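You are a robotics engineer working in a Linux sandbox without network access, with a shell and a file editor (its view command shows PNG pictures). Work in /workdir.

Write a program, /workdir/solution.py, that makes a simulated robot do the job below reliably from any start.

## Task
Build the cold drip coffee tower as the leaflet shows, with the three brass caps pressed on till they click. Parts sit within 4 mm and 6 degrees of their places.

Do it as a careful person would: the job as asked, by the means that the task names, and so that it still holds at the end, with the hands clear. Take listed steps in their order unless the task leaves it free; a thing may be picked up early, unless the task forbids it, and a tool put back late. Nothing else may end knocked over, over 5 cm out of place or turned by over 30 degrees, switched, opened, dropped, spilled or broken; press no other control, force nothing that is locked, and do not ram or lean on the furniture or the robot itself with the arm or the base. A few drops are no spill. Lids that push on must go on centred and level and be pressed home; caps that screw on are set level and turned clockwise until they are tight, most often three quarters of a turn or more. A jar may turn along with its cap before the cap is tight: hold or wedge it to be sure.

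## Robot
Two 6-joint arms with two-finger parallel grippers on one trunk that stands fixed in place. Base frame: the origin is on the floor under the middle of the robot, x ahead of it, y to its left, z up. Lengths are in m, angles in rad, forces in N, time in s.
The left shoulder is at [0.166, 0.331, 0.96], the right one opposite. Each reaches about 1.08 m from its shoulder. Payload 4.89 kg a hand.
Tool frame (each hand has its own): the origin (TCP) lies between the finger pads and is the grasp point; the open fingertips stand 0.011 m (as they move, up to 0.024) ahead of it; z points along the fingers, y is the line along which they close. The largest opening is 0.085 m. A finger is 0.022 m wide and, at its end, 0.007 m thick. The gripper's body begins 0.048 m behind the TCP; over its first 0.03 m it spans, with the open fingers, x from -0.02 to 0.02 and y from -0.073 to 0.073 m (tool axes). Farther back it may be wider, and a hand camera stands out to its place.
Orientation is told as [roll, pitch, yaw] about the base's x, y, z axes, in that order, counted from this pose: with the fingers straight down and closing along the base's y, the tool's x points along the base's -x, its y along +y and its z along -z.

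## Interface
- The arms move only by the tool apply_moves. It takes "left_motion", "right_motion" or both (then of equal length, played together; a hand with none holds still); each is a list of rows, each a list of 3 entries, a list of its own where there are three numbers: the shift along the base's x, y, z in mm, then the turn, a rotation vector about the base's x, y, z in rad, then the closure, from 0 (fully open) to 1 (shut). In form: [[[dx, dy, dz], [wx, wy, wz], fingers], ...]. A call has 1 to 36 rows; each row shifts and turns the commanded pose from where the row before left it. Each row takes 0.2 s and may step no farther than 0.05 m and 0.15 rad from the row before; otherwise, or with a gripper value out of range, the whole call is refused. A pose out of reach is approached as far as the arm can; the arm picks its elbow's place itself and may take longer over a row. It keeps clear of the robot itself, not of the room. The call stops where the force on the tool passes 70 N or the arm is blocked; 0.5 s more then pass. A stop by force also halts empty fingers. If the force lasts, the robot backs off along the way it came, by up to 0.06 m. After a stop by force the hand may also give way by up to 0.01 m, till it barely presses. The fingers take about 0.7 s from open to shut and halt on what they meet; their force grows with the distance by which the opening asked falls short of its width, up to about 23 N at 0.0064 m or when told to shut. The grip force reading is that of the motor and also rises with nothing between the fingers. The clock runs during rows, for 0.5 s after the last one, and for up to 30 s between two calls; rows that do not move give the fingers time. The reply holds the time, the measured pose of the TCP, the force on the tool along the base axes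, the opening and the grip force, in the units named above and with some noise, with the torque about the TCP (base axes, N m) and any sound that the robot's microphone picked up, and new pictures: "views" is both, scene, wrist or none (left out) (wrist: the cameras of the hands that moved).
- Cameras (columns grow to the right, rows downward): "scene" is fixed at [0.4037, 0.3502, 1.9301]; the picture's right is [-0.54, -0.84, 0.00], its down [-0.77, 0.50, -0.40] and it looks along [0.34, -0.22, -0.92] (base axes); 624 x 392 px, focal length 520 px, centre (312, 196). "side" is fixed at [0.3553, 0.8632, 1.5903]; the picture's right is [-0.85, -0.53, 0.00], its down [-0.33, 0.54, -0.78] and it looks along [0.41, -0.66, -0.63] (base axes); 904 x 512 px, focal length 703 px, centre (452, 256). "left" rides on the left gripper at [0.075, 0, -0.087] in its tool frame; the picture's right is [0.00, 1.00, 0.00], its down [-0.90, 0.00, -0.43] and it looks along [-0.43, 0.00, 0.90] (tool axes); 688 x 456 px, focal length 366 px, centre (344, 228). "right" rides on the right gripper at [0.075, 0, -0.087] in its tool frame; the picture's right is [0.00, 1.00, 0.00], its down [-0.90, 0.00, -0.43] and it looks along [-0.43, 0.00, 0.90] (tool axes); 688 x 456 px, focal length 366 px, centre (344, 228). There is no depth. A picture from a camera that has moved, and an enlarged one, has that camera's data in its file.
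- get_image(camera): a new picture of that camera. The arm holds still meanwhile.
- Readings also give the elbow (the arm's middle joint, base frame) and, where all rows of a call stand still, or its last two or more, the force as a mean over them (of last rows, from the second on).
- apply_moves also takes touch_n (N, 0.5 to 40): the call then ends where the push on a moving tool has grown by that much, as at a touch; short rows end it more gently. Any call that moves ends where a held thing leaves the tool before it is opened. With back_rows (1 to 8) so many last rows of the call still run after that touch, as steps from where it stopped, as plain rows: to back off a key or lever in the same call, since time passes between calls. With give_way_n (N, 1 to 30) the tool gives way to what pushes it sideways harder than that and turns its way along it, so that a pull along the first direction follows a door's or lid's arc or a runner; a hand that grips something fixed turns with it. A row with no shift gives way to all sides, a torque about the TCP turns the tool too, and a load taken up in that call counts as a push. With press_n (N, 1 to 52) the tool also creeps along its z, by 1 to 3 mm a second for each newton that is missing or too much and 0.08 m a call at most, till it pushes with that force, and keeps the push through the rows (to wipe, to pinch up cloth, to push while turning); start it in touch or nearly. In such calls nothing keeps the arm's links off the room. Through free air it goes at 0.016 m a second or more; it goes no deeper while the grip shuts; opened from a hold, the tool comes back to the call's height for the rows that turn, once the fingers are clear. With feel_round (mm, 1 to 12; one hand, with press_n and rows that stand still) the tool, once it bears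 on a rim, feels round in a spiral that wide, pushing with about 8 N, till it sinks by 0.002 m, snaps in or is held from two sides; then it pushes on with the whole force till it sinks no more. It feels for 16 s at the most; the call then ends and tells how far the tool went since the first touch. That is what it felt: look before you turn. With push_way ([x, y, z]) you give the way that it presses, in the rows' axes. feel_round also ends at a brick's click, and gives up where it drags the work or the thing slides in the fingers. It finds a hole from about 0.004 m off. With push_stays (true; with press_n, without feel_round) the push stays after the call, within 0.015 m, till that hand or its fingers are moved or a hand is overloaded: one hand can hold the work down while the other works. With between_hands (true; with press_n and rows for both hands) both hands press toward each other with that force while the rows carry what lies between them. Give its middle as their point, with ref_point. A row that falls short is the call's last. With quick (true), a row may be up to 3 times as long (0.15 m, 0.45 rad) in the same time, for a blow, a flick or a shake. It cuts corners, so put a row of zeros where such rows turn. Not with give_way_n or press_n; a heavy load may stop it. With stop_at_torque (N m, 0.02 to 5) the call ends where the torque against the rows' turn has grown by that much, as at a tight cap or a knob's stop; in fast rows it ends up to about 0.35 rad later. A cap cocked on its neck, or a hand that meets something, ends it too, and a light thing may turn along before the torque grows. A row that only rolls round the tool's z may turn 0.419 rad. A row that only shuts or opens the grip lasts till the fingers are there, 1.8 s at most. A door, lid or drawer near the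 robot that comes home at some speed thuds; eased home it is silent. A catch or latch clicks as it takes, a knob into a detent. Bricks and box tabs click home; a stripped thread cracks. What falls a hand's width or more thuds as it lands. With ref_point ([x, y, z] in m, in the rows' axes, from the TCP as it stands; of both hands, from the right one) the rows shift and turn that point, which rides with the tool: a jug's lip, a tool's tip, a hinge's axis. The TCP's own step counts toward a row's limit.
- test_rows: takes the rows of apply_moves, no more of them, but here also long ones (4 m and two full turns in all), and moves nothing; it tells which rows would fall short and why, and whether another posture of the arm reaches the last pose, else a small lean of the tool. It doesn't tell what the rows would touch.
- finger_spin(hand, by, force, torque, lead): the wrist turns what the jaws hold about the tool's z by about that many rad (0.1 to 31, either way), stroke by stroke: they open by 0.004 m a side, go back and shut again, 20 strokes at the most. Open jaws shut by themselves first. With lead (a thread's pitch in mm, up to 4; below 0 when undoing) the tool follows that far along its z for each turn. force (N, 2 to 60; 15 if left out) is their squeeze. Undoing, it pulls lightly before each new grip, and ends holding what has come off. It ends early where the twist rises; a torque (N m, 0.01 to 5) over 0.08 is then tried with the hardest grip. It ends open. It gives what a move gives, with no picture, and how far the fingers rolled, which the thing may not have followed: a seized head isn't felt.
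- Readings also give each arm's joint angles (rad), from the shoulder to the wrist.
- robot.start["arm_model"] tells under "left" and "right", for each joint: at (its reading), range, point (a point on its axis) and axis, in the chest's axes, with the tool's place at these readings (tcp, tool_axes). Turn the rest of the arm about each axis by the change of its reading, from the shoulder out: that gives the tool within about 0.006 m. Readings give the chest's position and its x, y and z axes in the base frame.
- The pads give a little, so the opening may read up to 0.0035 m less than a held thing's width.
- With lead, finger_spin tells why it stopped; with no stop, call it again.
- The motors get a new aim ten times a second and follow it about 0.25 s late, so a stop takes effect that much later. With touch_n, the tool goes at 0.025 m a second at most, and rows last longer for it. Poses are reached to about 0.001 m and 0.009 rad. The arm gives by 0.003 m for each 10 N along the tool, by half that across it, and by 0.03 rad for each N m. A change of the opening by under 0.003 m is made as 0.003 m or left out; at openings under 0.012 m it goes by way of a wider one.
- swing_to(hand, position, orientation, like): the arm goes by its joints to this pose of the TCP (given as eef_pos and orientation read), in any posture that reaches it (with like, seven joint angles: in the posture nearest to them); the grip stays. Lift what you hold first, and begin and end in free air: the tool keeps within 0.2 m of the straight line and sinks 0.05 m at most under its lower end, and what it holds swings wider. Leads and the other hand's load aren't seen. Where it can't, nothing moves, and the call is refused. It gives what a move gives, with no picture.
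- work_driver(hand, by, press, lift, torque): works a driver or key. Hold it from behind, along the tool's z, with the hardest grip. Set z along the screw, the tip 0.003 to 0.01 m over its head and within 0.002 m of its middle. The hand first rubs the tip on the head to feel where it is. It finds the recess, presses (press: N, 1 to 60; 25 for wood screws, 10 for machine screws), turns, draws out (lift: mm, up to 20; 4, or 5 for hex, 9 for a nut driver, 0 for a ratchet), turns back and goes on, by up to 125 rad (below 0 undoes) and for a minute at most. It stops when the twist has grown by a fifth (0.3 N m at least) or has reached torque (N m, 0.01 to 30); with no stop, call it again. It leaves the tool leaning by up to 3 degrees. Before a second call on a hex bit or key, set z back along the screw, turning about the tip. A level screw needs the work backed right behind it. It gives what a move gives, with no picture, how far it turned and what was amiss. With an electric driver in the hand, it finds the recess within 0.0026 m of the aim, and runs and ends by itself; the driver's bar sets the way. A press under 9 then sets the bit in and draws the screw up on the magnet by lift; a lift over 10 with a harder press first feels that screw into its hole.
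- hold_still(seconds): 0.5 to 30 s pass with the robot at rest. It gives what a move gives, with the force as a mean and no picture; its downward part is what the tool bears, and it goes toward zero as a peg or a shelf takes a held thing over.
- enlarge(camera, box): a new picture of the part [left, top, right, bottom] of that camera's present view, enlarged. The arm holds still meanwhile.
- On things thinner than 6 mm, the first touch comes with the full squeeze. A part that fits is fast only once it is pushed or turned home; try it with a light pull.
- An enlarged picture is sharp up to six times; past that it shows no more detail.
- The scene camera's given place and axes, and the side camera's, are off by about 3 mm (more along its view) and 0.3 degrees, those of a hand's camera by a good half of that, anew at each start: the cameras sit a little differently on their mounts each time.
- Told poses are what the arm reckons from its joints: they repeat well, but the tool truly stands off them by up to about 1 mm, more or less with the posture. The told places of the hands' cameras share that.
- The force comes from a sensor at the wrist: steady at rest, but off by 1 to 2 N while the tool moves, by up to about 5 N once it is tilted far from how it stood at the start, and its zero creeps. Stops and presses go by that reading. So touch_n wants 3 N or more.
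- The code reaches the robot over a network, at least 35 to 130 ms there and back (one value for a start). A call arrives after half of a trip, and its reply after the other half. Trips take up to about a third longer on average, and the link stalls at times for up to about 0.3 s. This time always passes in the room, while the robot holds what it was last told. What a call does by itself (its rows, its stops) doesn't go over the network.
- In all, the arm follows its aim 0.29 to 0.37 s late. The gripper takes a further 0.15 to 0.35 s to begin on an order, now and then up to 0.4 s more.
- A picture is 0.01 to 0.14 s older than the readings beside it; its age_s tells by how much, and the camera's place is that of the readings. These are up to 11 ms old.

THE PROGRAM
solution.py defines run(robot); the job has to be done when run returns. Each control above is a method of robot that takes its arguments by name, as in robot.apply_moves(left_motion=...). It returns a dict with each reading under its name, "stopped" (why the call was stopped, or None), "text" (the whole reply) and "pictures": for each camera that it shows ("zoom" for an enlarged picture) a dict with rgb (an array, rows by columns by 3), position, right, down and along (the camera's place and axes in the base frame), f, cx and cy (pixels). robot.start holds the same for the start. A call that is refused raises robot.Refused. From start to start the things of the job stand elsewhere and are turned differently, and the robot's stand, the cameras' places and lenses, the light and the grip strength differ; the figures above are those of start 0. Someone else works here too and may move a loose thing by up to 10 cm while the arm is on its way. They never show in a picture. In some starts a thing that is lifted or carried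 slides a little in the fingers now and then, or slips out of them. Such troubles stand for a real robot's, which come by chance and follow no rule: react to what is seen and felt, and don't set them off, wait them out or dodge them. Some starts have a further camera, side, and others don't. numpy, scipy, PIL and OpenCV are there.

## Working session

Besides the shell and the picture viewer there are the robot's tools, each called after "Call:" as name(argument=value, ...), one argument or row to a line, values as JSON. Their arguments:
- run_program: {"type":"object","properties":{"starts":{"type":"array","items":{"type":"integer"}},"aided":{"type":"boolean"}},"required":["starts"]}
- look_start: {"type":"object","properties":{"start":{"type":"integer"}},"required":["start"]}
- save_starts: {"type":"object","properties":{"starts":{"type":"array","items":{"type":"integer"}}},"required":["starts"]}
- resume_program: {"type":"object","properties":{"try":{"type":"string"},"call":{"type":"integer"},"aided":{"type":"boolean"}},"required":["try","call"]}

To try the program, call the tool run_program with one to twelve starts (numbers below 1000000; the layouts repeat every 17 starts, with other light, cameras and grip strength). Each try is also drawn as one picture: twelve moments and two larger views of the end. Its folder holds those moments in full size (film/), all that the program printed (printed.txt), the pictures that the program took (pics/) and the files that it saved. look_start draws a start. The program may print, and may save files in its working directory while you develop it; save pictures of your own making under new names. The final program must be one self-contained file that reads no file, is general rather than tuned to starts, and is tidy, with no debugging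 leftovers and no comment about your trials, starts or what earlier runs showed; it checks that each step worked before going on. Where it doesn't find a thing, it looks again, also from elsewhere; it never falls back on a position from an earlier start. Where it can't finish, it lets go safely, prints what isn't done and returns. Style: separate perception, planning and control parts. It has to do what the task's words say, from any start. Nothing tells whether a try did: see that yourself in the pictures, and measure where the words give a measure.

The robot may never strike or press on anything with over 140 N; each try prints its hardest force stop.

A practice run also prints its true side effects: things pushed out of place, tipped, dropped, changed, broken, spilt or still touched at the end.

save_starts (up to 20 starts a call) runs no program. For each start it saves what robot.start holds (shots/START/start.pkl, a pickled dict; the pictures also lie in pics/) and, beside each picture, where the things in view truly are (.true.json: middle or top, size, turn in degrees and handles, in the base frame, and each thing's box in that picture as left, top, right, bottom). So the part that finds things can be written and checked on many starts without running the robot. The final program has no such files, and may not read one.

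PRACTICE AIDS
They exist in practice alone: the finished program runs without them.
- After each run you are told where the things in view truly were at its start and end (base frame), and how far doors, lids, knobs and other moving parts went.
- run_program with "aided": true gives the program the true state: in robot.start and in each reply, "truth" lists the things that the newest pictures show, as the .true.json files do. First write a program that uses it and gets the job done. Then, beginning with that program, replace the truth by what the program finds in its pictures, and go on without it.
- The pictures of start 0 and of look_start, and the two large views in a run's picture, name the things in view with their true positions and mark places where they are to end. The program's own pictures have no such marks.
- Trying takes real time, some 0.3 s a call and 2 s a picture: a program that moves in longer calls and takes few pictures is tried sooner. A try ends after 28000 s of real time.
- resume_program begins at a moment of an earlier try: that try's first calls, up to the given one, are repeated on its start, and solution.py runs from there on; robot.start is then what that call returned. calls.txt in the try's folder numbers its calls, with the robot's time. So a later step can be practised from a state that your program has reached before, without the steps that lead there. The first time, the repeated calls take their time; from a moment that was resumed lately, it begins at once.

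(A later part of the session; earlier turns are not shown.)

```bash
cd /workdir && cat src/a_geometry.py src/b_shapes.py src/c_robot_model.py
```

```text
"""Builds the cold drip coffee tower with two arms.

The parts of this file: geometry, the kit's shapes, the world model, perception,
planning, control and the job itself.  Lengths are in metres, tables of shapes
in millimetres, and poses are 4 x 4 matrices in the robot's base frame.
"""
import itertools
from collections import Counter
from dataclasses import dataclass
from functools import cache, cached_property, partial

import cv2
import numpy as np
from scipy import ndimage
from scipy.sparse.csgraph import dijkstra
from scipy.spatial.transform import Rotation

# ============================================================================
# Geometry
# ============================================================================

MM = 0.001
DEG = np.pi / 180
X, Y, Z = np.eye(3)
HANDS = ("left", "right")


def frame(position=(0, 0, 0), rotation=np.eye(3)):
    pose = np.eye(4)
    pose[:3, :3], pose[:3, 3] = rotation, position
    return pose


def turn(vector):
    """The pose that turns about the origin by a rotation vector."""
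    return frame(rotation=Rotation.from_rotvec(vector).as_matrix())


def upright(position, yaw=0.0):
    return frame(position) @ turn(Z * yaw)


def inverse(pose):
    return np.linalg.inv(pose)


def carry(pose, points):
    return np.asarray(points) @ pose[:3, :3].T + pose[:3, 3]


def shifted(pose, shift):
    return frame(shift) @ pose


def twisted(pose, twist, pivot):
    """The pose after a shift twist[:3] and a turn twist[3:] about the pivot."""
    return frame(pivot + twist[:3]) @ turn(twist[3:]) @ frame(-pivot) @ pose


def turn_between(first, second):
    return Rotation.from_matrix(second[:3, :3] @ first[:3, :3].T).as_rotvec()


def blend(first, second, share):
    twist = np.r_[second[:3, 3] - first[:3, 3], turn_between(first, second)]
    return twisted(first, share * twist, first[:3, 3])


def norm(vectors):
    return np.sqrt(np.sum(np.square(vectors), axis=-1))


def unit(vectors):
    return vectors / np.maximum(norm(vectors), 1e-12)[..., None]


def apart(first, second):
    """The distance between two poses' origins."""
    return norm(first[:3, 3] - second[:3, 3])


def yaw_of(pose):
    return np.arctan2(pose[1, 0], pose[0, 0])


def lean_of(pose):
    return np.arccos(np.clip(pose[2, 2], -1, 1))


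def circle(radius, height, count, phase=0.5):
    angles = (np.arange(count) + phase) * 2 * np.pi / count
    return np.c_[radius * np.cos(angles), radius * np.sin(angles), np.full(count, height)]


def grid(*axes):
    return np.stack(np.meshgrid(*axes, indexing="ij"), -1).reshape(-1, len(axes))


def steps(reach, step):
    count = int(round(reach / step))
    return np.arange(-count, count + 1) * step


# ============================================================================
# The kit's shapes
# ============================================================================

def ring_edge(radius, height):
    """Points and tangents along a level circle."""
    points = circle(radius, height, int(np.clip(radius / (0.5 * MM), 10, 48)))
    return points, unit(np.cross(Z, points))


def line_edge(start, end):
    """Points and tangents along a straight edge."""
    start, end = np.asarray(start, float), np.asarray(end, float)
    count = int(np.clip(norm(end - start) / (2 * MM), 1, 24))
    shares = (np.arange(count)[:, None] + 0.5) / count
    return start + shares * (end - start), np.tile(unit(end - start), (count, 1))


class Lathe:
    """A solid of revolution, given by its closed (radius, height) profile."""

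    CELL, BORDER = 0.25 * MM, 8 * MM

    def __init__(self, colour, profile, at=(0, 0, 0), trust=1.0):
        self.profile = np.array(profile, float) * MM
        self.colour, self.at, self.trust = colour, np.array(at) * MM, trust
        (_, low), (wide, high) = self.profile.min(0), self.profile.max(0)
        self.corners = self.at + [[-wide, -wide, low], [wide, wide, high]]
        self.hull = self.at + np.vstack([circle(radius, height, 16, 0) for radius, height in self.profile])
        self.origin = np.array([0, low - self.BORDER])
        self.extent = np.array([wide + self.BORDER, high + self.BORDER]) - self.origin
        columns, rows = np.ceil(self.extent / self.CELL).astype(int) + 1
        solid = np.zeros((rows, columns), np.uint8)
        cv2.fillPoly(solid, [np.round((self.profile - self.origin) / self.CELL).astype(np.int32)], 1)
        self.field = self.CELL * (ndimage.distance_transform_edt(1 - solid)
                                  - np.maximum(ndimage.distance_transform_edt(solid) - 1, 0))

    def samples(self, pose):
        """Points inside the posed solid, on a few heights."""
        hull, chance, samples = carry(pose, self.hull), np.random.default_rng(0), []
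        low, high = hull.min(0), hull.max(0)
        count = int(np.clip((high - low)[2] / (10 * MM), 1, 5))
        wanted = int(np.clip(norm((high - low)[:2]) / (3 * MM), 8, 32) / count ** 0.5)
        for height in low[2] + (np.arange(count) + 0.5) / count * (high - low)[2]:
            points = np.c_[chance.uniform(low[:2], high[:2], (1500, 2)), np.full(1500, height)]
            samples.append(points[self.distance(carry(inverse(pose), points)) < 0.3 * MM][:wanted])
        return np.vstack(samples)

    def skin(self):
        """Points spread over the surface."""
        rings = []
        for start, end in zip(self.profile, np.roll(self.profile, -1, 0)):
            for radius, height in np.linspace(start, end, int(norm(end - start) / (14 * MM)) + 1, endpoint=False):
                rings.append(circle(radius, height, int(np.clip(radius / (2.5 * MM), 4, 12))))
        return self.at + np.vstack(rings)

    def distance(self, points):
        points = points - self.at
        plane = np.stack([np.hypot(points[:, 0], points[:, 1]), points[:, 2]], -1) - self.origin
        inside = np.clip(plane, 0, self.extent)
        cell = np.round(inside / self.CELL).astype(int)
        return self.field[cell[:, 1], cell[:, 0]] + norm(plane - inside)

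    def edges(self, eye):
        """The creases, and the outlines as seen from the eye."""
        eye = eye - self.at
        away, bearing = max(np.hypot(eye[0], eye[1]), 1e-6), np.arctan2(eye[1], eye[0])
        runs = unit(np.roll(self.profile, -1, 0) - self.profile)
        for k, ((r0, z0), (r1, z1)) in enumerate(zip(self.profile, np.roll(self.profile, -1, 0))):
            if r0 > 0 and runs[k] @ runs[k - 1] < np.cos(33 * DEG):
                yield ring_edge(r0, z0)
            elif r0 > 0 and runs[k - 1, 1] > 0.05:
                points, tangents = ring_edge(r0, z0)
                facing = np.c_[points[:, :2] @ eye[:2] / r0 - r0, z0 - eye[2] + 0 * points[:, 0]] @ runs[[k - 1, k], ::-1].T
                yield points[facing.prod(1) < 0], tangents[facing.prod(1) < 0]
            if runs[k, 1] > 0.05 and r0 + r1 > 0:
                cosine = (r0 + runs[k, 0] / runs[k, 1] * (eye[2] - z0)) / away
                if abs(cosine) < 1:
                    for angle in (bearing - np.arccos(cosine), bearing + np.arccos(cosine)):
                        out = np.array([np.cos(angle), np.sin(angle), 0])
                        yield line_edge(r0 * out + z0 * Z, r1 * out + z1 * Z)


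class Block:
    """A box that stands on the point `at`, with upright (x, y, radius) holes."""

    def __init__(self, colour, size, at=(0, 0, 0), holes=(), trust=1.0):
        self.half = np.array(size) * MM / 2
        self.at = np.array(at) * MM + self.half[2] * Z
        self.holes = np.array(holes, float).reshape(-1, 3) * MM
        self.colour, self.trust = colour, trust
        self.corners = self.at + [-self.half, self.half]
        self.hull = grid(*self.corners.T)

    def border(self, outward):
        """Points in the top face's plane, so far outside its edge."""
        shares = grid(np.linspace(-1, 1, 7), np.linspace(-1, 1, 7), [1])
        return self.at + shares[np.abs(shares[:, :2]).max(1) == 1] * (self.half + [outward, outward, 0])

    def samples(self, pose):
        """Points on the posed top face."""
        points = np.vstack([self.border(-6 * MM), self.border(-20 * MM)])
        return carry(pose, points[self.distance(points) < 0.3 * MM])

    def skin(self):
        """Points spread over the top and the bottom."""
        points = self.at + self.half * grid(np.linspace(-1, 1, 11), np.linspace(-1, 1, 11), [-1, 1])
        return np.vstack([points[self.distance(points) < 0.3 * MM]]
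                         + [self.at + circle(radius, -self.half[2], 6) + [x, y, 0] for x, y, radius in self.holes])

    def distance(self, points):
        points = points - self.at
        over = np.abs(points) - self.half
        distance = norm(np.maximum(over, 0)) + np.minimum(over.max(1), 0)
        for x, y, radius in self.holes:
            within = radius - np.hypot(points[:, 0] - x, points[:, 1] - y)
            distance = np.where((within > 0) & (distance > 0), np.hypot(within, distance),
                                np.maximum(distance, within))
        return distance

    def edges(self, eye):
        square = np.array([[1, 1, 1], [-1, 1, 1], [-1, -1, 1], [1, -1, 1]]) * self.half
        for start, end in zip(square, np.roll(square, 1, 0)):
            yield line_edge(start, end)
            yield line_edge(start * [1, 1, -1], end * [1, 1, -1])
        for x, y, radius in self.holes:
            points, tangents = ring_edge(radius, self.half[2])
            yield points + [x, y, 0], tangents


class Shape:
    """A union of solids in the frame of a thing, whose origin is its foot."""

    def __init__(self, *solids):
        self.solids = solids
        corners = np.vstack([solid.corners for solid in solids])
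        self.low, self.high = corners.min(0), corners.max(0)
        self.hull, self.box = np.vstack([solid.hull for solid in solids]), grid(*zip(self.low, self.high))
        self.middle, self.radius = (self.low + self.high) / 2, norm(self.high - self.low) / 2

    @cached_property
    def skin(self):
        return np.vstack([solid.skin() for solid in self.solids])

    def distance(self, points, within, opaque=False):
        """Signed distances of the points, cut off at `within`."""
        distance = np.full(len(points), float(within))
        for solid in self.solids:
            if not (opaque and solid.colour == "glass"):
                near = np.all((points > solid.corners[0] - within) & (points < solid.corners[1] + within), 1)
                distance[near] = np.minimum(distance[near], solid.distance(points[near]))
        return distance

    def outline(self, eye):
        """Points, tangents, outward directions and weights of the edges that a camera at the eye may see."""
        edges = [(points + solid.at, tangents, unit(points * [1, 1, 0]), np.full(len(points), solid.trust))
                 for solid in self.solids if solid.trust for points, tangents in solid.edges(eye)]
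        return [np.concatenate(column) for column in zip(*edges)]


def pin(length, chamfer, at):
    return Lathe("brass", [(0, 0), (5, 0), (5, length - chamfer), (5 - chamfer, length), (0, length)], at)


def post(colour, length):
    body = [(0, 17), (6, 17), (6, 0), (11.5, 0), (11.5, 20), (10.3, 23), (11.5, 26), (11.5, length - 26),
            (10.3, length - 23), (11.5, length - 20), (11.5, length), (0, length)]
    return Shape(Lathe(colour, body), pin(27, 2, (0, 0, length)))


def band(colour, inner, outer, low, high, at=(0, 0, 0)):
    return Lathe(colour, [(inner, low), (outer, low), (outer, high), (inner, high)], at)


def glass(profile):
    return Lathe("glass", profile, trust=0.35)


PINS = [(-70, -66), (70, -66), (0, 73)]
RACK_SLOTS = {"globe": (0, 115, 32), "chamber": (0, 15, 21), "funnel": (0, -70, 48), "needle": (0, -135, 5)}
POST_SLOTS = [(x, y, 10) for x in (-60, 0, 60) for y in (-30, 30)]
STAND_HEIGHT = 25

SHAPES = {
    "base": Shape(Block("walnut", (196, 196, 20), trust=0.25), band("brass", 38, 42, 20, 24),
                  *[pin(15, 1.5, (x, y, 20)) for x, y in PINS]),
    "plate": Shape(Block("walnut", (180, 180, 12), holes=[(0, 0, 28.7)] + [(x, y, 6) for x, y in PINS])),
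    "long post": post("walnut", 135),
    "short post": post("beech", 105),
    "carafe": Shape(glass([(0, 0), (34, 0), (36, 2), (36, 36), (26.3, 64), (26.3, 82), (23.7, 82),
                           (23.7, 64), (33.4, 36), (33.4, 3), (0, 3)]), band("black", 26, 27, 66, 77)),
    "funnel": Shape(Lathe("steel", [(3, 0), (5, 0), (6, 8), (22.5, 20), (22.5, 26), (28, 26), (28, 40), (24, 40),
                                    (24, 28), (20, 27), (20, 21), (3, 9)])),
    "chamber": Shape(glass([(2.5, 0), (4.5, 0), (6, 9), (27.5, 21), (27.5, 80), (25, 80), (25, 22), (2.5, 10)]),
                     band("brass", 27.5, 34, 45, 50)),
    "sieve": Shape(Lathe("black", [(0, 0), (22, 0), (23.6, 5), (23.6, 50), (28, 50), (28, 62), (22, 62), (22, 4),
                                   (0, 4)])),
    "spreader": Shape(Lathe("white", [(0, 0), (18.5, 0), (20.3, 2), (20.3, 7), (27, 7), (27, 10), (7, 10), (8, 23),
                                      (6, 25), (0, 25)])),
    "cap": Shape(Lathe("brass", [(0, 17), (6.2, 17), (6.2, 0), (11, 0), (11, 3), (10.2, 4.2), (11, 6), (11, 18),
                                 (8.8, 23.5), (3.5, 27.5), (0, 28)])),
    "globe": Shape(glass([(3, 0), (5, 0), (6, 9), (27, 21), (27, 40), (42.5, 57), (46, 75), (41, 93), (26.8, 109),
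                          (26.8, 122), (24.5, 122), (24.5, 108), (39, 92), (44, 75), (40.5, 58), (25, 41),
                          (25, 22), (3, 10)]), band("brass", 27, 34, 34, 39)),
    "stopper": Shape(Lathe("beech", [(4, 0), (21.5, 0), (23.6, 2.5), (23.6, 7), (29, 7), (29, 18), (28, 19),
                                     (5.8, 19), (4, 16)])),
    "needle": Shape(Lathe("brass", [(0, 0), (1.5, 0), (3, 5), (3, 100), (10, 100), (10, 114), (8, 116), (0, 116)])),
    "glass rack": Shape(Block("white", (90, 330, 10), (0, 0, 56),
                              holes=[(0, 115, 28.5), (0, 15, 28.5), (0, -70, 20), (0, -135, 4)]),
                        Block(None, (90, 10, 56), (0, -160, 0), trust=0.3),
                        Block(None, (90, 10, 56), (0, 160, 0), trust=0.3),
                        band(None, 4, 10, 66, 105, (0, -135, 0))),
    "post rack": Shape(Block("white", (170, 110, 10)), *[Lathe(None, [(0, 0), (5, 0), (5, 15), (0, 15)], slot, 0)
                                                         for slot in POST_SLOTS]),
    "stand": Shape(*[Block("white", (210, 12, STAND_HEIGHT), (0, y, 0)) for y in (-45, 45)]),
    "leaflet": Shape(Block("white", (297, 420, 4))),
}
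# What tells the square boards' quarter turns apart.
SHAPES["base marks"] = Shape(*SHAPES["base"].solids[2:])
SHAPES["plate marks"] = Shape(*[Lathe(None, [(0, 11.8), (6, 12), (0, 12)], (x, y, 0)) for x, y in PINS])

# For the things that aren't round: the turn about the upright after which they look much the same.
YAW_PERIODS = {"base": np.pi / 2, "plate": np.pi / 2, "glass rack": np.pi, "post rack": np.pi, "stand": np.pi,
               "leaflet": 2 * np.pi}


@cache
def rest_pose(kind, lean=0):
    """The pose of a thing that rests on a level at this lean (degrees), with its middle over the origin."""
    pose, shape = turn(Y * lean * DEG), SHAPES[kind]
    return shifted(pose, -carry(pose, shape.hull)[:, 2].min() * Z - carry(pose, shape.middle) * [1, 1, 0])


@cache
def rest_leans(kind):
    """The leans at which a thing may come to rest on a level after a fall."""
    if kind in YAW_PERIODS:
        return [0]
    shape, leans, found = SHAPES[kind], np.arange(181), []
    for share in (0.5, 0.4, 0.6, 0.3, 0.7):
        heights = np.array([carry(rest_pose(kind, lean), share * shape.high * Z)[2] for lean in leans])
        for lean in leans[heights == ndimage.minimum_filter1d(heights, 7)]:
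            if all(abs(lean - other) > 7 for other in found):
                found.append(int(lean))
    return sorted(found, key=lambda lean: abs(lean - 85))


@dataclass(eq=False)
class Thing:
    kind: str
    pose: np.ndarray
    placed: bool = False

    @property
    def shape(self):
        return SHAPES[self.kind]

    @property
    def position(self):
        return self.pose[:3, 3]

    @property
    def middle(self):
        return carry(self.pose, self.shape.middle)

    @property
    def bottom(self):
        return carry(self.pose, self.shape.hull)[:, 2].min()

    def moved(self, motion):
        return Thing(self.kind, motion @ self.pose)


def distance_to(things, points, within, opaque=False):
    """The signed distance of each point from the nearest thing, cut off at `within`."""
    distance, (x, y, z) = np.full(len(points), float(within)), points.T.copy()
    for thing in things:
        box = carry(thing.pose, thing.shape.box)
        low, high = box.min(0) - within, box.max(0) + within
        near = np.flatnonzero((z < high[2]) & (y > low[1]) & (y < high[1]) & (x > low[0]) & (x < high[0]))
        if len(near):
            local = (points[near] - thing.position) @ thing.pose[:3, :3]
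            distance[near] = np.minimum(distance[near], thing.shape.distance(local, within, opaque))
    return distance


TABLE_HEIGHT, TABLE_EDGE = 0.74, 0.6
# What is to be found, in the order in which one thing's pixels are best told from the next one's.
KIT = {"base": 1, "plate": 2, "leaflet": 1, "glass rack": 1, "short post": 3, "long post": 3, "globe": 1,
       "funnel": 1, "needle": 1, "sieve": 1, "chamber": 1, "carafe": 1, "stopper": 1, "spreader": 1, "cap": 3}
FIXTURES = ("leaflet", "glass rack", "post rack", "stand")


class World:
    """The things on the table as far as they are known, and for the lost kinds the poses they were last thought in."""

    def __init__(self, things=()):
        self.things, self.lost = list(things), {}

    def all(self, kind, placed=None):
        return [thing for thing in self.things if thing.kind == kind and placed in (None, thing.placed)]

    def without(self, *things):
        return [thing for thing in self.things if thing not in things]

    def missing(self):
        return {kind: count - len(self.all(kind)) for kind, count in KIT.items() if len(self.all(kind)) < count}

    def lose(self, thing, *other_poses):
        self.things.remove(thing)
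        self.lost.setdefault(thing.kind, []).extend([thing.pose, *other_poses])

    def free_slots(self, kind):
        """The empty places in racks and on stands that are made for this kind of thing."""
        if kind == "plate":
            slots = [stand.pose @ frame(Z * STAND_HEIGHT * MM) for stand in self.all("stand")]
        elif kind.endswith("post"):
            slots = [rack.pose @ frame(np.array(slot) * MM) for rack in self.all("post rack") for slot in POST_SLOTS]
        elif kind in RACK_SLOTS:
            slots = [rack.pose @ frame(np.array(RACK_SLOTS[kind]) * MM) for rack in self.all("glass rack")]
        else:
            slots = []
        taken = [thing.position for thing in self.things if thing.kind not in FIXTURES]
        return [slot for slot in slots if all(norm(position - slot[:3, 3]) > 20 * MM for position in taken)]

    def add(self, thing):
        """Adds a thing, and the stand or rack that it shows the place of."""
        self.things.append(thing)
        on_stand = abs(thing.position[2] - TABLE_HEIGHT - STAND_HEIGHT * MM) < 5 * MM
        if thing.kind == "plate" and on_stand and len(self.all("stand")) < KIT["plate"]:
            self.things.append(Thing("stand", upright(np.r_[thing.position[:2], TABLE_HEIGHT], yaw_of(thing.pose) + np.pi / 2)))
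        posts = self.all("long post") + self.all("short post")
        if len(posts) == len(POST_SLOTS) and not self.all("post rack"):
            places = np.array([post.position[:2] for post in posts])
            lengthwise = np.linalg.svd(places - places.mean(0))[2][0]
            self.things.append(Thing("post rack", upright(np.r_[places.mean(0), TABLE_HEIGHT], np.arctan2(*lengthwise[::-1]))))


@dataclass(frozen=True)
class Step:
    """A step of the leaflet: a kind of part, what bears it, its foot's place on that (mm) and how deep it goes in."""
    name: str
    kind: str
    bearers: tuple
    seat: tuple
    depth: float

    def target(self, built):
        """The part's pose in the tower, from the parts built in so far."""
        feet = np.array([carry(built[name].pose, np.array(self.seat) * MM) for name in self.bearers])
        if len(feet) == 1:
            return upright(feet[0])
        holes = np.array(PINS) * MM @ [1, 1j]
        yaw = np.angle(np.vdot(holes - holes.mean(), feet[:, :2] @ [1, 1j]))
        return upright(feet.mean(0), yaw) @ frame((-holes.mean().real, -holes.mean().imag, 0))


def leaflet_steps(base):
    """The leaflet's steps in their order; of three like parts the farthest goes first."""
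    corners = sorted(range(3), key=lambda k: -carry(base.pose, np.r_[PINS[k], 0] * MM)[0])
    return [Step("carafe", "carafe", ("base",), (0, 0, 20), 4),
            Step("funnel", "funnel", ("carafe",), (0, 0, 56), 26),
            *[Step(f"long post {k}", "long post", ("base",), (*PINS[k], 20), 15) for k in corners],
            Step("lower plate", "plate", tuple(f"long post {k}" for k in range(3)), (0, 0, 135), 27),
            Step("chamber", "chamber", ("lower plate",), (0, 0, -33), 45),
            Step("sieve", "sieve", ("chamber",), (0, 0, 30), 50),
            Step("spreader", "spreader", ("sieve",), (0, 0, 55), 7),
            *[Step(f"short post {k}", "short post", (f"long post {k}",), (0, 0, 147), 15) for k in corners],
            Step("upper plate", "plate", tuple(f"short post {k}" for k in range(3)), (0, 0, 105), 27),
            *[Step(f"cap {k}", "cap", (f"short post {k}",), (0, 0, 117), 15) for k in corners],
            Step("globe", "globe", ("upper plate",), (0, 0, -22), 34),
            Step("stopper", "stopper", ("globe",), (0, 0, 115), 7),
            Step("needle", "needle", ("stopper",), (0, 0, -81), 100)]
# ============================================================================
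# The robot's shape and kinematics
# ============================================================================

FULL_OPENING = 0.0852
FINGERS_DOWN = np.diag([-1.0, 1.0, -1.0])
CAMERA_PITCH = 25.49 * DEG
# The hand camera in the tool frame; its axes are the picture's right, its down and the view.
CAMERA_MOUNT = frame((0.075, 0, -0.087), np.array([
    [0, -np.cos(CAMERA_PITCH), -np.sin(CAMERA_PITCH)], [1, 0, 0],
    [0, -np.sin(CAMERA_PITCH), np.cos(CAMERA_PITCH)]]))


def fingertip(opening):
    """How far the fingertips stand ahead of the TCP."""
    return np.sqrt(0.05715 ** 2 - (opening / 2 - 0.0055) ** 2) - 0.0325


@cache
def hand_balls(opening):
    """Balls (x, y, z, radius) that fill the hand, in the tool frame; the pads' come first."""
    half, tip = opening / 2 / MM, fingertip(opening) / MM
    pads = [(x, half + 3.7, tip - back, 3.7) for x in (-7.3, -2.4, 2.4, 7.3) for back in (3.7, 9, 15, 22, 29, 35)]
    pads += [(x, half + y, tip - 0.5, 0.5) for x in (-10.5, 10.5) for y in (0.5, 6.5)]
    links = [(x, half + 9, tip - back, 5) for x in (-3.5, 3.5) for back in (10, 18, 26, 34)]
    elbow = np.array([np.interp(half, (0, 12, 28, 43), (56, 59, 63, 64)),
                      np.interp(half, (0, 12, 28, 43), (-64, -69, -78, -87))])
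    knuckle, heel = np.array([half + 25, tip - 49]), np.array([half + 8, tip - 44])
    for x in (-8, 8):
        links += [(x, *(knuckle + share * (elbow - knuckle)), 7.5) for share in np.linspace(0, 1, 5)]
        links += [(x, *(heel + knuckle) / 2, 7.5)]
        links += [(1.5 * x, *(heel + share * ([13, -78] - heel)), 7.5) for share in np.linspace(0, 0.75, 4)]
    body = [(x, y, -59, 11) for x in (-9, 9) for y in (-13, 0, 13)]
    body += [(0, y, -80, 21) for y in (-24, 0, 24)] + [(0, y, -82, 13) for y in (-48, 48)]
    body += [(x, y, -112, 15) for x, y, _ in circle(25, 0, 8)]
    body += [(0, 0, z, 42) for z in (-140, -170, -200, -230, -255, -274)]
    body += [(x, y, z, 10) for x in (-36, -46) for y in (-7, 7) for z in (-90, -102, -114)]
    body += [(79, 0, -100, 23), (58, 0, -112, 11), (45, 0, -119, 11)]
    mirrored = [[(x, side * y, z, r) for side in (1, -1) for x, y, z, r in balls] for balls in (pads, links)]
    return np.array(mirrored[0] + mirrored[1] + body) * MM


PAD_BALLS = 56


def placed_balls(poses, balls):
    """The balls at each of the poses: an array of poses by balls by (x, y, z, radius)."""
    centres = balls[..., :3] @ poses[:, :3, :3].transpose(0, 2, 1) + poses[:, None, :3, 3]
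    return np.concatenate([centres, np.broadcast_to(balls[..., 3:], centres.shape[:2] + (1,))], -1)


@dataclass(frozen=True)
class Arm:
    """One arm in one posture of its wrist.  The left arm is the mirror image of the right one."""
    hand: str
    flipped: bool = False

    SHOULDER = np.array([0.06, -0.42, 0.96])
    UPPER_ARM, FOREARM, ASIDE, WRIST, HAND = 0.425, 0.392, 0.134, 0.1, 0.242
    LIMITS = np.array([(-2.9, 2.9), (-1.6, 1.9), (0.2, 2.75), (-1.1, 4.7), (-2.85, 2.85), (-2.98, 2.98)]).T

    @property
    def mirror(self):
        return np.diag([1, 1 if self.hand == "right" else -1, 1, 1.0])

    @property
    def threshold(self):
        """Joint angles in free air, from which the wrist is swung into its other posture."""
        return np.array([-0.75, 0.0, 1.6, 0.2, -0.55 if self.flipped else 0.55, 0.0])

    @staticmethod
    def plane(swing):
        """The level directions along and across the arm."""
        along = np.stack([np.cos(swing), np.sin(swing), 0 * swing], -1)
        return along, np.cross(Z, along)

    def joints(self, poses):
        """The six joint angles for each tool pose; NaN where it is out of reach."""
        poses, sign = self.mirror @ poses @ self.mirror, -1 if self.flipped else 1
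        side, pointing = poses[:, :3, 0], poses[:, :3, 2]
        wrist = poses[:, :3, 3] - self.HAND * pointing - self.SHOULDER
        with np.errstate(invalid="ignore"):
            swing = np.arctan2(wrist[:, 1], wrist[:, 0]) - np.arcsin(self.ASIDE / norm(wrist[:, :2]))
            along, across = self.plane(swing)
            slope = np.arctan2(np.sum(pointing * along, 1), pointing[:, 2]) % (2 * np.pi) - sign * np.pi / 2
            link = np.sin(slope)[:, None] * along + np.cos(slope)[:, None] * Z
            out, up = np.sum((wrist - self.WRIST * link) * along, 1), (wrist - self.WRIST * link)[:, 2]
            bend = (out ** 2 + up ** 2 - self.UPPER_ARM ** 2 - self.FOREARM ** 2) / (2 * self.UPPER_ARM * self.FOREARM)
            elbow = np.arccos(bend)
            lift = np.arctan2(out, up) - np.arctan2(self.FOREARM * np.sin(elbow), self.UPPER_ARM + self.FOREARM * bend)
            roll = np.arctan2(np.sum(side * np.cross(link, pointing), 1), -np.sum(side * link, 1))
            joints = np.c_[swing, lift, elbow, lift + elbow + np.pi / 2 - slope,
                           sign * np.arccos(np.sum(pointing * across, 1)), roll]
        allowed = np.all((joints > self.LIMITS[0]) & (joints < self.LIMITS[1]), 1) & (np.abs(joints[:, 4]) > 0.3)
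        return np.where(allowed[:, None], joints, np.nan)

    def chain(self, joints):
        """The directions of the upper arm, the forearm, the wrist's link and across the arm."""
        along, across = self.plane(joints[:, 0])
        lift, elbow, pitch = joints[:, 1:4].T
        slopes = lift, lift + elbow, lift + elbow + np.pi / 2 - pitch
        return *(np.sin(slope)[:, None] * along + np.cos(slope)[:, None] * Z for slope in slopes), across

    def poses(self, joints):
        upper, fore, link, across = self.chain(joints)
        yaw, roll = joints[:, 4:5], joints[:, 5:6]
        pointing = np.cos(yaw) * across + np.sin(yaw) * np.cross(across, link)
        side = np.sin(roll) * np.cross(link, pointing) - np.cos(roll) * link
        poses = np.tile(np.eye(4), (len(joints), 1, 1))
        poses[:, :3] = np.stack([side, np.cross(pointing, side), pointing,
                                 self.SHOULDER + self.UPPER_ARM * upper + self.FOREARM * fore + self.ASIDE * across
                                 + self.WRIST * link + self.HAND * pointing], -1)
        return self.mirror @ poses @ self.mirror

    def balls(self, joints):
        """Balls that fill the arm's links, for each set of joint angles; the wrist's come last."""
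        shares = [(s, 0, 0, 0.138, 0.062) for s in np.linspace(0.2, 1, 6)] + [(1, 0, 0, 0.06, 0.062)]
        shares += [(1, s, 0, 0.007, 0.06 if s < 0.1 else 0.044) for s in np.linspace(0, 1, 10)]
        shares += [(1, 1, 0, aside, 0.044) for aside in (-0.015, 0.05, 0.09)]
        shares += [(1, 1, s, self.ASIDE, 0.044) for s in (-0.15, 0.25, 0.65, 1)]
        shares = np.array(shares) * [self.UPPER_ARM, self.FOREARM, self.WRIST, 1, 1]
        centres = self.SHOULDER + np.einsum("bk,knj->nbj", shares[:, :4], self.chain(joints))
        radii = np.broadcast_to(shares[:, 4:], centres.shape[:2] + (1,))
        return np.concatenate([centres @ self.mirror[:3, :3], radii], -1)
```

```bash
cd /workdir && cat src/f_planning.py
```

```text
# ============================================================================
# Planning
# ============================================================================

ROOMY = 25 * MM
PAD_MARGIN, HAND_MARGIN, ARM_MARGIN = 1.2 * MM, 1 * MM, 8 * MM
# By how much the open fingers stand wider than the thing between them, and the cost of that.
SLACKS = {22 * MM: 0.0, 12 * MM: 0.5, 6 * MM: 1.5}


def gaps(things, balls):
    """The gap between each ball and the nearest thing or the table, cut off where it is roomy."""
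    centres, radii = balls[..., :3].reshape(-1, 3), balls[..., 3].ravel()
    distance = centres[:, 2] - TABLE_HEIGHT
    for size in (radii < 16 * MM, radii >= 16 * MM):
        within = radii[size].max(initial=0) + ROOMY
        distance[size] = np.minimum(distance[size], distance_to(things, centres[size], within))
    return np.minimum(distance - radii, ROOMY).reshape(balls.shape[:-1])


def spare_room(arm, joints, opening, things):
    """For each set of joint angles, the room beyond the margins: at the pads, and at the rest of the arm."""
    spare, reached = np.full((len(joints), 2), -1.0), ~np.isnan(joints[:, 0])
    if reached.any():
        hand, links = placed_balls(arm.poses(joints[reached]), hand_balls(opening)), arm.balls(joints[reached])
        camera, forearm = hand[:, -3:-2], links[:, :-4]
        folded = norm(camera[..., :3] - forearm[..., :3]) - camera[..., 3] - forearm[..., 3]
        at_hand, at_links = gaps(things, hand), np.minimum(gaps(things, links).min(1), folded.min(1) - 10 * MM)
        spare[reached, 0] = at_hand[:, :PAD_BALLS].min(1) - PAD_MARGIN
        spare[reached, 1] = np.minimum(at_hand[:, PAD_BALLS:].min(1) - HAND_MARGIN, at_links - ARM_MARGIN)
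    return spare


def strain(joints, spare):
    """A cost for postures near the arm's limits and in tight places; endless where they are ruled out."""
    elbow, wrist, roll = joints[:, 2], np.abs(joints[:, 4]), np.abs(joints[:, 5])
    posture = 2 * np.maximum([0.65 - elbow, np.abs(wrist - np.pi / 2) - 0.8, roll - 2.6], 0).sum(0) + 0.1 * roll
    tightness = np.sum([2 * MM, 8 * MM] / (np.maximum(spare, 0) + 1.5 * MM), 1)
    return np.where(spare.min(1) > 0, posture + tightness, np.inf)


@dataclass(eq=False)
class Grip:
    """A way to hold a thing: the tool's pose in the thing's frame, and the width between the pads."""
    hold: np.ndarray
    width: float
    cost: float = 0.0


# Where round things are gripped: the radius there, and heights over the foot, the best first.
BANDS = {"long post": (11.5, (90, 70, 110, 125)), "short post": (11.5, (70, 55, 90)), "carafe": (27, (72, 76)),
         "funnel": (28, (33, 36)), "chamber": (27.5, (66, 72)), "sieve": (28, (56, 58.5)),
         "spreader": (7.8, (19, 21)), "cap": (11, (12, 15)), "globe": (26.8, (116, 118)),
         "stopper": (29, (13, 15.5)), "needle": (10, (110, 112.5, 115))}
TILTS = np.array([0, 12, 22, 30, 38, 45, 52, 60, 68, 76, 90, 105, 120, 135, 150, 180]) * DEG


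def pinch(contact, width, tilt, bite, aside=0):
    """The tool that pinches along y at the contact's pose, tilted about y.

    Its tips are `bite` beyond the contact, and its pads' middle is `aside` from it (mm).
    """
    return contact @ turn(-Y * tilt) @ frame((aside * MM, 0, fingertip(width) - bite * MM), FINGERS_DOWN)


def round_grips(kind, fine):
    radius, heights = BANDS[kind]
    tilts = steps(150, 4) * DEG if fine else np.r_[TILTS, -TILTS[1:-1]]
    contacts = [(7, 0), (3.5, 0), (4.5, 6), (4.5, -6)] if fine else [(16, 0), (10, 0), (5.5, 0)]
    for (rank, height), tilt, (bite, aside) in itertools.product(enumerate(heights), tilts, contacts):
        hold = pinch(frame(Z * height * MM), 2 * radius * MM, tilt, bite, aside)
        sights = carry(inverse(hold @ CAMERA_MOUNT), [(0, 0, 0), (0, 0, -35 * MM)])
        unseen = np.sum(np.abs(np.arctan2(sights[:, 1], sights[:, 2])) > 28 * DEG)
        cost = 0.15 * rank + 4 / bite + 0.15 * abs(aside) + 0.5 * unseen + 0.7 * abs(tilt - 25 * DEG) ** 0.5
        yield Grip(hold, 2 * radius * MM, cost)


def end_grips(kind):
    """One pad goes on the thing's foot, the other one on its top."""
    shape = SHAPES[kind]
    for side, aside, bite in itertools.product((1, -1), steps(5, 2.5), (8, 5.5, 3.5, 2)):
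        contact = frame(shape.middle) @ turn(X * side * np.pi / 2)
        yield Grip(pinch(contact, shape.high[2], 0, bite, aside), shape.high[2], 1 + 4 / bite + 0.1 * abs(aside))


def plate_grips():
    """One finger goes into the middle hole, the other one on the edge."""
    board = SHAPES["plate"].solids[0]
    for side, half_turn, tilt in itertools.product(range(4), (0, np.pi), steps(32, 4) * DEG):
        finger = 11 * MM / np.cos(tilt) + board.half[2] * abs(np.tan(tilt))
        width = board.half[1] - np.sqrt(board.holes[0, 2] ** 2 - finger ** 2)
        contact = turn(Z * side * np.pi / 2) @ upright((0, width / 2 - board.half[1], board.half[2]), half_turn)
        for bite in (12, 4):
            yield Grip(pinch(contact, width, tilt, bite), width, 6 / bite + 5 * abs(tilt) + 240 * tilt ** 4)


@cache
def grips_of(kind, manner="usual"):
    """The usual, the fine or the endwise grips in which nothing but the pads' faces touches the thing."""
    if manner == "endwise":
        candidates = end_grips(kind) if kind in ("cap", "spreader", "stopper") else []
    else:
        candidates = plate_grips() if kind == "plate" else round_grips(kind, manner == "fine")
    grips = []
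    for grip in candidates:
        balls = placed_balls(grip.hold[None], hand_balls(grip.width))[0]
        room = SHAPES[kind].distance(balls[:, :3], 60 * MM) - balls[:, 3]
        faces = grid(steps(11, 1.375) * MM, [-grip.width / 2, grip.width / 2], fingertip(grip.width) - np.r_[0:37:2] * MM)
        pressed_in = -SHAPES[kind].distance(carry(grip.hold, faces), 1 * MM).min()
        if pressed_in < 0.45 * MM and room[PAD_BALLS:].min() > 3.5 * MM:
            grips.append(grip)
    return grips


@dataclass
class Load:
    """A thing in a hand: the grip that is planned with, the hold as measured, and how it showed when it was gripped.

    `illusion` is the shift, in the tool's frame, from where the thing is to where the hand's camera shows it.
    """
    thing: Thing
    arm: Arm
    grip: Grip
    hold: np.ndarray
    support: float
    illusion: np.ndarray


@dataclass
class Access:
    """How a hand gets at a thing: its pose there, the shifts by which it leaves, and by how much it cuts the margins."""
    tool: np.ndarray
    opening: float
    empty_way: np.ndarray
    loaded_way: np.ndarray
    leeway: float


class Site:
    """The ways in which one arm can hold a thing at one pose, by grip and by spin about the thing's axis."""

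    def __init__(self, arm, thing, others, grips, rise=0.0, step=15, leeway=0.0):
        self.arm, self.thing, self.others, self.rise, self.leeway, self.accesses = arm, thing, others, rise, leeway, {}
        spins = np.array([turn(Z * spin) for spin in np.arange(0, 1 if thing.kind == "plate" else 360, step) * DEG])
        tools = thing.pose @ spins @ np.array([grip.hold for grip in grips])[:, None]
        joints = arm.joints(tools.reshape(-1, 4, 4))
        joints[tools[..., 2, 2].ravel() > 0.3] = np.nan
        costs = [strain(batch, spare_room(arm, batch, grips[0].width, others) + leeway)
                 for batch in np.array_split(joints, len(joints) // 3000 + 1)]
        self.grips, self.tools, self.costs = grips, tools, np.concatenate(costs).reshape(tools.shape[:2])

    def narrowed(self):
        """Drops the grips that are ruled out; None if all are."""
        kept = np.flatnonzero(np.isfinite(self.costs.min(1)))
        self.grips, self.tools, self.costs = [self.grips[k] for k in kept], self.tools[kept], self.costs[kept]
        return self if len(kept) else None

    def along(self, tool, shifts, opening, things):
        joints = self.arm.joints(np.array([shifted(tool, shift) for shift in shifts]))
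        spare = spare_room(self.arm, joints, opening, things) + self.leeway
        jumps = np.r_[False, np.abs(np.diff(joints, axis=0)).max(1) > 0.5]
        return np.where(jumps, np.inf, strain(joints, spare))

    def empty_way(self, tool, width):
        """The cost, the opening and the shift of the best straight way out for the open hand."""
        back, ways = -tool[:3, 2], []
        itself = self.thing.shape.distance
        directions = [back, unit(back + Z), Z, unit(back * [1, 1, 0] + 0.05 * Z)]
        for (rank, direction), slack in itertools.product(enumerate(directions), SLACKS):
            opening, shifts = min(width + slack, FULL_OPENING), np.outer(np.linspace(0, 0.1, 15), direction)
            balls = placed_balls(np.array([inverse(self.thing.pose) @ shifted(tool, shift) for shift in shifts]),
                                 hand_balls(opening))
            room = (itself(balls[..., :3].reshape(-1, 3), 60 * MM).reshape(len(shifts), -1) - balls[..., 3]).min(1)
            costs = np.where(room > 2 * MM - self.leeway, self.along(tool, shifts, opening, self.others), np.inf)
            costs = np.maximum.accumulate(costs) + 12 * (0.1 - norm(shifts)) + 0.3 * rank + SLACKS[slack]
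            end = int(np.argmin(np.where(room > 8 * MM, costs, np.inf)[7:])) + 7
            ways.append((costs[end], opening, shifts[end]))
            if costs[end] < 2 + SLACKS[slack]:
                break
        return min(ways, key=lambda way: way[0])

    def loaded_way(self, tool, width):
        """The cost and the shift of a straight way out that brings the held thing clear of the others."""
        skin = carry(self.thing.pose, self.thing.shape.skin)
        lengths = np.arange(0, 0.15, 0.006)
        sideways = [] if self.rise else [unit(-tool[:3, 2] * [1, 1, 0] + slope * Z) for slope in (0.25, 0.04)]
        for direction in [Z] + sideways:
            shifts = np.outer(lengths, direction)
            room = distance_to(self.others, (skin + shifts[:, None]).reshape(-1, 3), ROOMY).reshape(len(shifts), -1).min(1)
            costs = np.where(room > min(room[0], 0) - 1.5 * MM, self.along(tool, shifts, width, self.others), np.inf)
            costs = np.maximum.accumulate(costs) + 80 * np.maximum(18 * MM - room, 0)
            costs += 50 * np.maximum(max(self.rise, 20 * MM) + 16 * MM - lengths, 0) + lengths
            end = int(np.argmin(np.where((room > 5 * MM) & (lengths > self.rise), costs, np.inf)))
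            if end:
                return costs[end], shifts[end]
        return np.inf, None

    def settle(self, index):
        """The access by a grip's cheapest spin; None while that spin's cost is still being raised to its true one."""
        key = index, int(np.argmin(self.costs[index]))
        if key in self.accesses:
            return self.accesses[key]
        tool, width = self.tools[key], self.grips[index].width
        cost, loaded = self.loaded_way(tool, width)
        if np.isfinite(cost):
            empty_cost, opening, empty = self.empty_way(tool, width)
            cost, self.accesses[key] = (cost + empty_cost) / 2, Access(tool, opening, empty, loaded, self.leeway)
        self.costs[key] = max(cost - 0.4, self.costs[key])
        return None


def common_grip(sites, limit=np.inf):
    """The cheapest grip that suits all the sites, as (cost, grip, accesses); None if none is under the limit."""
    own = np.array([grip.cost for grip in sites[0].grips])
    while True:
        totals = own + sum(site.costs.min(1) for site in sites)
        index = int(np.argmin(totals))
        if not totals[index] < limit:
            return None
        accesses = [site.settle(index) for site in sites]
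        if None not in accesses:
            return totals[index], sites[0].grips[index], accesses


@dataclass
class Transfer:
    """One arm takes a thing to a pose; `depth` is how far the thing goes into or onto something there."""
    arm: Arm
    grip: Grip
    pick: Access
    target: np.ndarray
    depth: float
    cost: float


RACK_DEPTHS = {"globe": 34, "chamber": 45, "funnel": 18, "needle": 100, "long post": 15, "short post": 15}
# The leans at which things are put down on the bare table.
TABLE_LEANS = {"cap": 90, "plate": 0, "carafe": 0, "sieve": 0, "spreader": 0, "stopper": 0}


def free_spots(kind, others, count):
    """Places on the table with room for a thing and for a hand over it."""
    spots = grid(np.arange(0.66, 0.9, 0.02), np.arange(-0.5, 0.5, 0.02), [TABLE_HEIGHT])
    columns = (spots[:, None] + np.outer([0.008, 0.03, 0.06, 0.16, 0.28], Z)).reshape(-1, 3)
    room = distance_to(others, columns, 0.2).reshape(len(spots), -1).min(1)
    breadth = norm(SHAPES[kind].hull[:, :2]).max()
    merits = np.where((room > breadth + 30 * MM) & (spots[:, 0] > TABLE_EDGE + breadth + 30 * MM),
                      np.minimum(room, breadth + 0.09) - 0.15 * np.abs(spots[:, 1]), -np.inf)
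    for _ in range(count):
        if np.isfinite(merits.max()):
            spot = spots[np.argmax(merits)]
            merits[norm(spots - spot) < 0.11] = -np.inf
            yield spot


def table_places(kind, lean, others):
    yaws = (0, 90, 180, 270) if kind == "plate" else (180, 135, 225, 90, 270, 0) if lean else (0,)
    for spot in free_spots(kind, others, 5):
        yield from ((upright(spot, yaw * DEG) @ rest_pose(kind, lean), 0.0) for yaw in yaws)


def parking_places(kind, others):
    """Poses, with their depths, in which a thing can be put down for a while."""
    for slot in World(others).free_slots(kind):
        depth = RACK_DEPTHS.get(kind, 0) * MM
        yield from ((slot @ turn(Z * yaw), depth) for yaw in np.arange(0, 360, 90 if kind == "plate" else 360) * DEG)
    if kind in TABLE_LEANS:
        yield from table_places(kind, TABLE_LEANS[kind], others)


ARMS = [Arm(hand) for hand in HANDS]
# Ever wider searches for a way to pick a thing up: arms, manners of grip with their steps in spin, leeway and surcharge.
SEARCHES = [(ARMS, {"usual": 15}, 0, 0), (ARMS, {"endwise": 5, "fine": 5}, 0, 0),
            (ARMS + [Arm(hand, flipped=True) for hand in HANDS], {"endwise": 1.5, "fine": 6}, 3 * MM, 8)]
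GOOD_TRANSFER, REGRIP_SAVING = 6.0, 2.0


def pick_sites(thing, others, search=SEARCHES[0]):
    arms, manners, leeway, _ = search
    sites = [Site(arm, thing, others, grips_of(thing.kind, manner), 0, step, leeway).narrowed()
             for arm in arms for manner, step in manners.items() if grips_of(thing.kind, manner)]
    return sorted(filter(None, sites), key=lambda site: site.costs.min())


def pick_cost(thing, others):
    """How hard it is to pick the thing up at all."""
    best = np.inf
    for search in SEARCHES:
        for site in pick_sites(thing, others, search) if best > GOOD_TRANSFER + search[3] else []:
            best = min(best, (common_grip([site], best) or [np.inf])[0] + search[3])
    return best


def best_transfer(picks, target, others, depth, limit=np.inf):
    """The cheapest transfer from one of the sites to the target pose."""
    best = None
    for pick in picks:
        if pick.costs.min() < limit:
            found = common_grip([pick, Site(pick.arm, Thing(pick.thing.kind, target), others, pick.grips, depth)], limit)
            if found:
                limit, grip, (access, _) = found
                best = Transfer(pick.arm, grip, access, target, depth, limit)
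    return best


def plan_transfers(thing, others, target, depth, later=None):
    """The transfers that bring a thing to its target: straight there, or else by way of a parking place.

    With `later`, the things that will stand about when its turn comes, it is parked now in any case.
    """
    best, least = [], np.inf
    for search in SEARCHES:
        surcharge = search[3]
        picks = pick_sites(thing, others, search) if least > GOOD_TRANSFER + surcharge + 1 else []
        picks = [site for site in picks if common_grip([site], least - surcharge)]
        direct = None if later else best_transfer(picks, target, others, depth, least - surcharge)
        if direct:
            best, least = [direct], direct.cost + surcharge
        for pose, sunk in parking_places(thing.kind, later or others) if picks and least > GOOD_TRANSFER else []:
            limit, regrip = least - surcharge + REGRIP_SAVING, pick_sites(Thing(thing.kind, pose), later or others)
            second = best_transfer(regrip, target, later or others, depth, limit)
            first = second and best_transfer(picks, pose, others, sunk, limit - second.cost)
            if first:
                best, least = [first, second], first.cost + second.cost + surcharge - REGRIP_SAVING
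                if second.cost < GOOD_TRANSFER:
                    break
    return best


def plan_righting(thing, others):
    """For a thing that no plan suits: a transfer to a free place, as nearly upright as the hand can turn it."""
    for search in SEARCHES:
        picks = [site for site in pick_sites(thing, others, search) if common_grip([site])]
        for lean in sorted((0, 30, 55, 75, 90), reverse=thing.kind == "cap") if picks else ():
            for pose, depth in table_places(thing.kind, lean, others):
                transfer = best_transfer(picks, pose, others, depth)
                if transfer:
                    return transfer
    return None


def plan_putting(load, target, depth, others):
    """How the hand gets at the target with the thing as it holds it; None if it can't."""
    for leeway in (0, 3 * MM):
        found = common_grip([Site(load.arm, Thing(load.thing.kind, target), others, [load.grip], depth, 5, leeway)])
        if found:
            return found[2][0]
    return None


class Router:
    """Finds an arm's way through free air, as corners in joint space."""

    LEVERS = np.array([0.9, 0.9, 0.6, 0.35, 0.3, 0.18])
    # Ever wider searches: the number of chance detours, and the room that is wanted beyond the margins.
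    TRIES = [(0, 10 * MM), (30, 10 * MM), (90, 10 * MM), (91, 4 * MM), (200, 1 * MM)]

    def __init__(self, arm, things, opening, load=np.zeros((0, 3))):
        self.arm, self.things, self.opening = arm, things, opening
        self.load = np.c_[load, np.zeros(len(load))]

    def room(self, joints):
        load = gaps(self.things, placed_balls(self.arm.poses(joints), self.load))
        return np.minimum(spare_room(self.arm, joints, self.opening, self.things).min(1), load.min(1, initial=ROOMY))

    def is_clear(self, joints, ends, rooms, wanted):
        """Whether each posture has room enough; near the ends it needs hardly more than they have."""
        poses, away = self.arm.poses(joints), norm((joints[:, None] - ends) * self.LEVERS)
        needed = np.minimum((np.minimum(rooms, 0.6 * rooms) - 1 * MM + 12 * wanted * away).min(1), wanted)
        over_table = min(TABLE_EDGE + 0.04, self.arm.poses(ends)[:, 0, 3].min() - 0.02)
        nearest = over_table if len(self.load) and wanted > 5 * MM else 0.33
        return (self.room(joints) > needed) & (poses[:, 0, 3] > nearest) & (poses[:, 2, 3] < 1.45)

    def detours(self, ends, count):
        """Postures above and before the two ends, and so many by chance about and under the way between them."""
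        chance = np.random.default_rng(count)
        shifts = grid([0, -0.06, -0.16], [0], [0, 0.03, 0.07, 0.12, 0.18, 0.27])[1:]
        shares = np.r_[np.repeat([0, 1], len(shifts)), np.clip(chance.uniform(-0.4, 1.4, count), 0, 1)]
        poses = self.arm.poses(ends[0] + shares[:, None] * (ends[1] - ends[0]))
        strays = chance.uniform((-0.3, -0.2, -0.05), (0.05, 0.2, 0.35), (count, 3)) * chance.uniform(0.1, 1, (count, 1))
        poses[:, :3, 3] += np.vstack([shifts, shifts, strays])
        if len(self.load):
            lowered = poses.copy()
            lowered[:, 2, 3] -= self.heights(poses) - chance.uniform(0.14, 0.4, len(poses)) ** 2
            poses = np.vstack([poses, lowered])
        joints = self.arm.joints(poses)
        return joints[~np.isnan(joints[:, 0])]

    def heights(self, poses):
        """How high the load hangs over the table."""
        return placed_balls(poses, self.load)[..., 2].min(1) - TABLE_HEIGHT

    def hazards(self, corners):
        """The weight of each leg: a load is best carried low, and far from the table's edge."""
        if not len(self.load):
            return 1
        poses = self.arm.poses(corners)
        hazards = 1 + 25 * self.heights(poses) * (1 + 6 * np.maximum(TABLE_EDGE + 0.2 - poses[:, 0, 3], 0))
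        return np.add.outer(hazards, hazards) / 2

    def route(self, start, goal):
        ends = np.array([start, goal])
        rooms = self.room(ends)
        for count, wanted in self.TRIES[2 if len(self.load) else 0:]:
            detours = self.detours(ends, count)
            corners = np.vstack([ends, detours[self.is_clear(detours, ends, rooms, wanted)]])
            lengths, clear = norm((corners[:, None] - corners) * self.LEVERS), set()
            costs = lengths * self.hazards(corners) + 0.1
            while True:
                onward, path = dijkstra(costs, indices=1, return_predecessors=True)[1], [0]
                while onward[path[-1]] >= 0:
                    path.append(onward[path[-1]])
                if path[-1] != 1:
                    break
                for leg in sorted(set(zip(path, path[1:])) - clear, key=min):
                    joints = np.linspace(*corners[list(leg)], int(lengths[leg] / (12 * MM)) + 8)
                    if not all(self.is_clear(part, ends, rooms, wanted).all() for part in (joints[3::6], joints)):
                        costs[leg] = costs[leg[::-1]] = np.inf
                        break
                    clear.add(leg)
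                else:
                    return corners[path]
        return None


def plan_looks(things, points, distances, arms):
    """Arms and their joint angles from which the hand's camera sees the points, the best first."""
    aim, looks = points.mean(0), []
    slants = [(0, 0)] + list(itertools.product((20, 38, 55, 70), range(0, 360, 30)))
    for (slant, bearing), distance in itertools.product(slants, distances):
        sight = upright(aim, bearing * DEG) @ turn(Y * (np.pi - slant * DEG)) @ frame(-Z * distance)
        tools = np.array([sight @ turn(Z * roll) @ turn(-X * 8 * DEG) for roll in np.arange(0, 360, 45) * DEG])
        looks.append((sight[:3, 3], 0.3 * abs(slant - 25) * DEG + distance, tools @ inverse(CAMERA_MOUNT)))
    options = []
    for arm in arms:
        joints = arm.joints(np.vstack([tools for _, _, tools in looks]))
        costs = strain(joints, spare_room(arm, joints, FULL_OPENING, things) - 8 * MM).reshape(len(looks), -1)
        for (eye, cost, _), rolls, postures in zip(looks, costs, joints.reshape(len(looks), -1, 6)):
            seen = in_sight(eye, points, things).mean() if np.isfinite(rolls.min()) else 0
            if seen:
                options.append((cost + 0.2 * rolls.min() - 3 * seen, arm, postures[np.argmin(rolls)]))
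    return [option[1:] for option in sorted(options, key=lambda option: option[0])]
```

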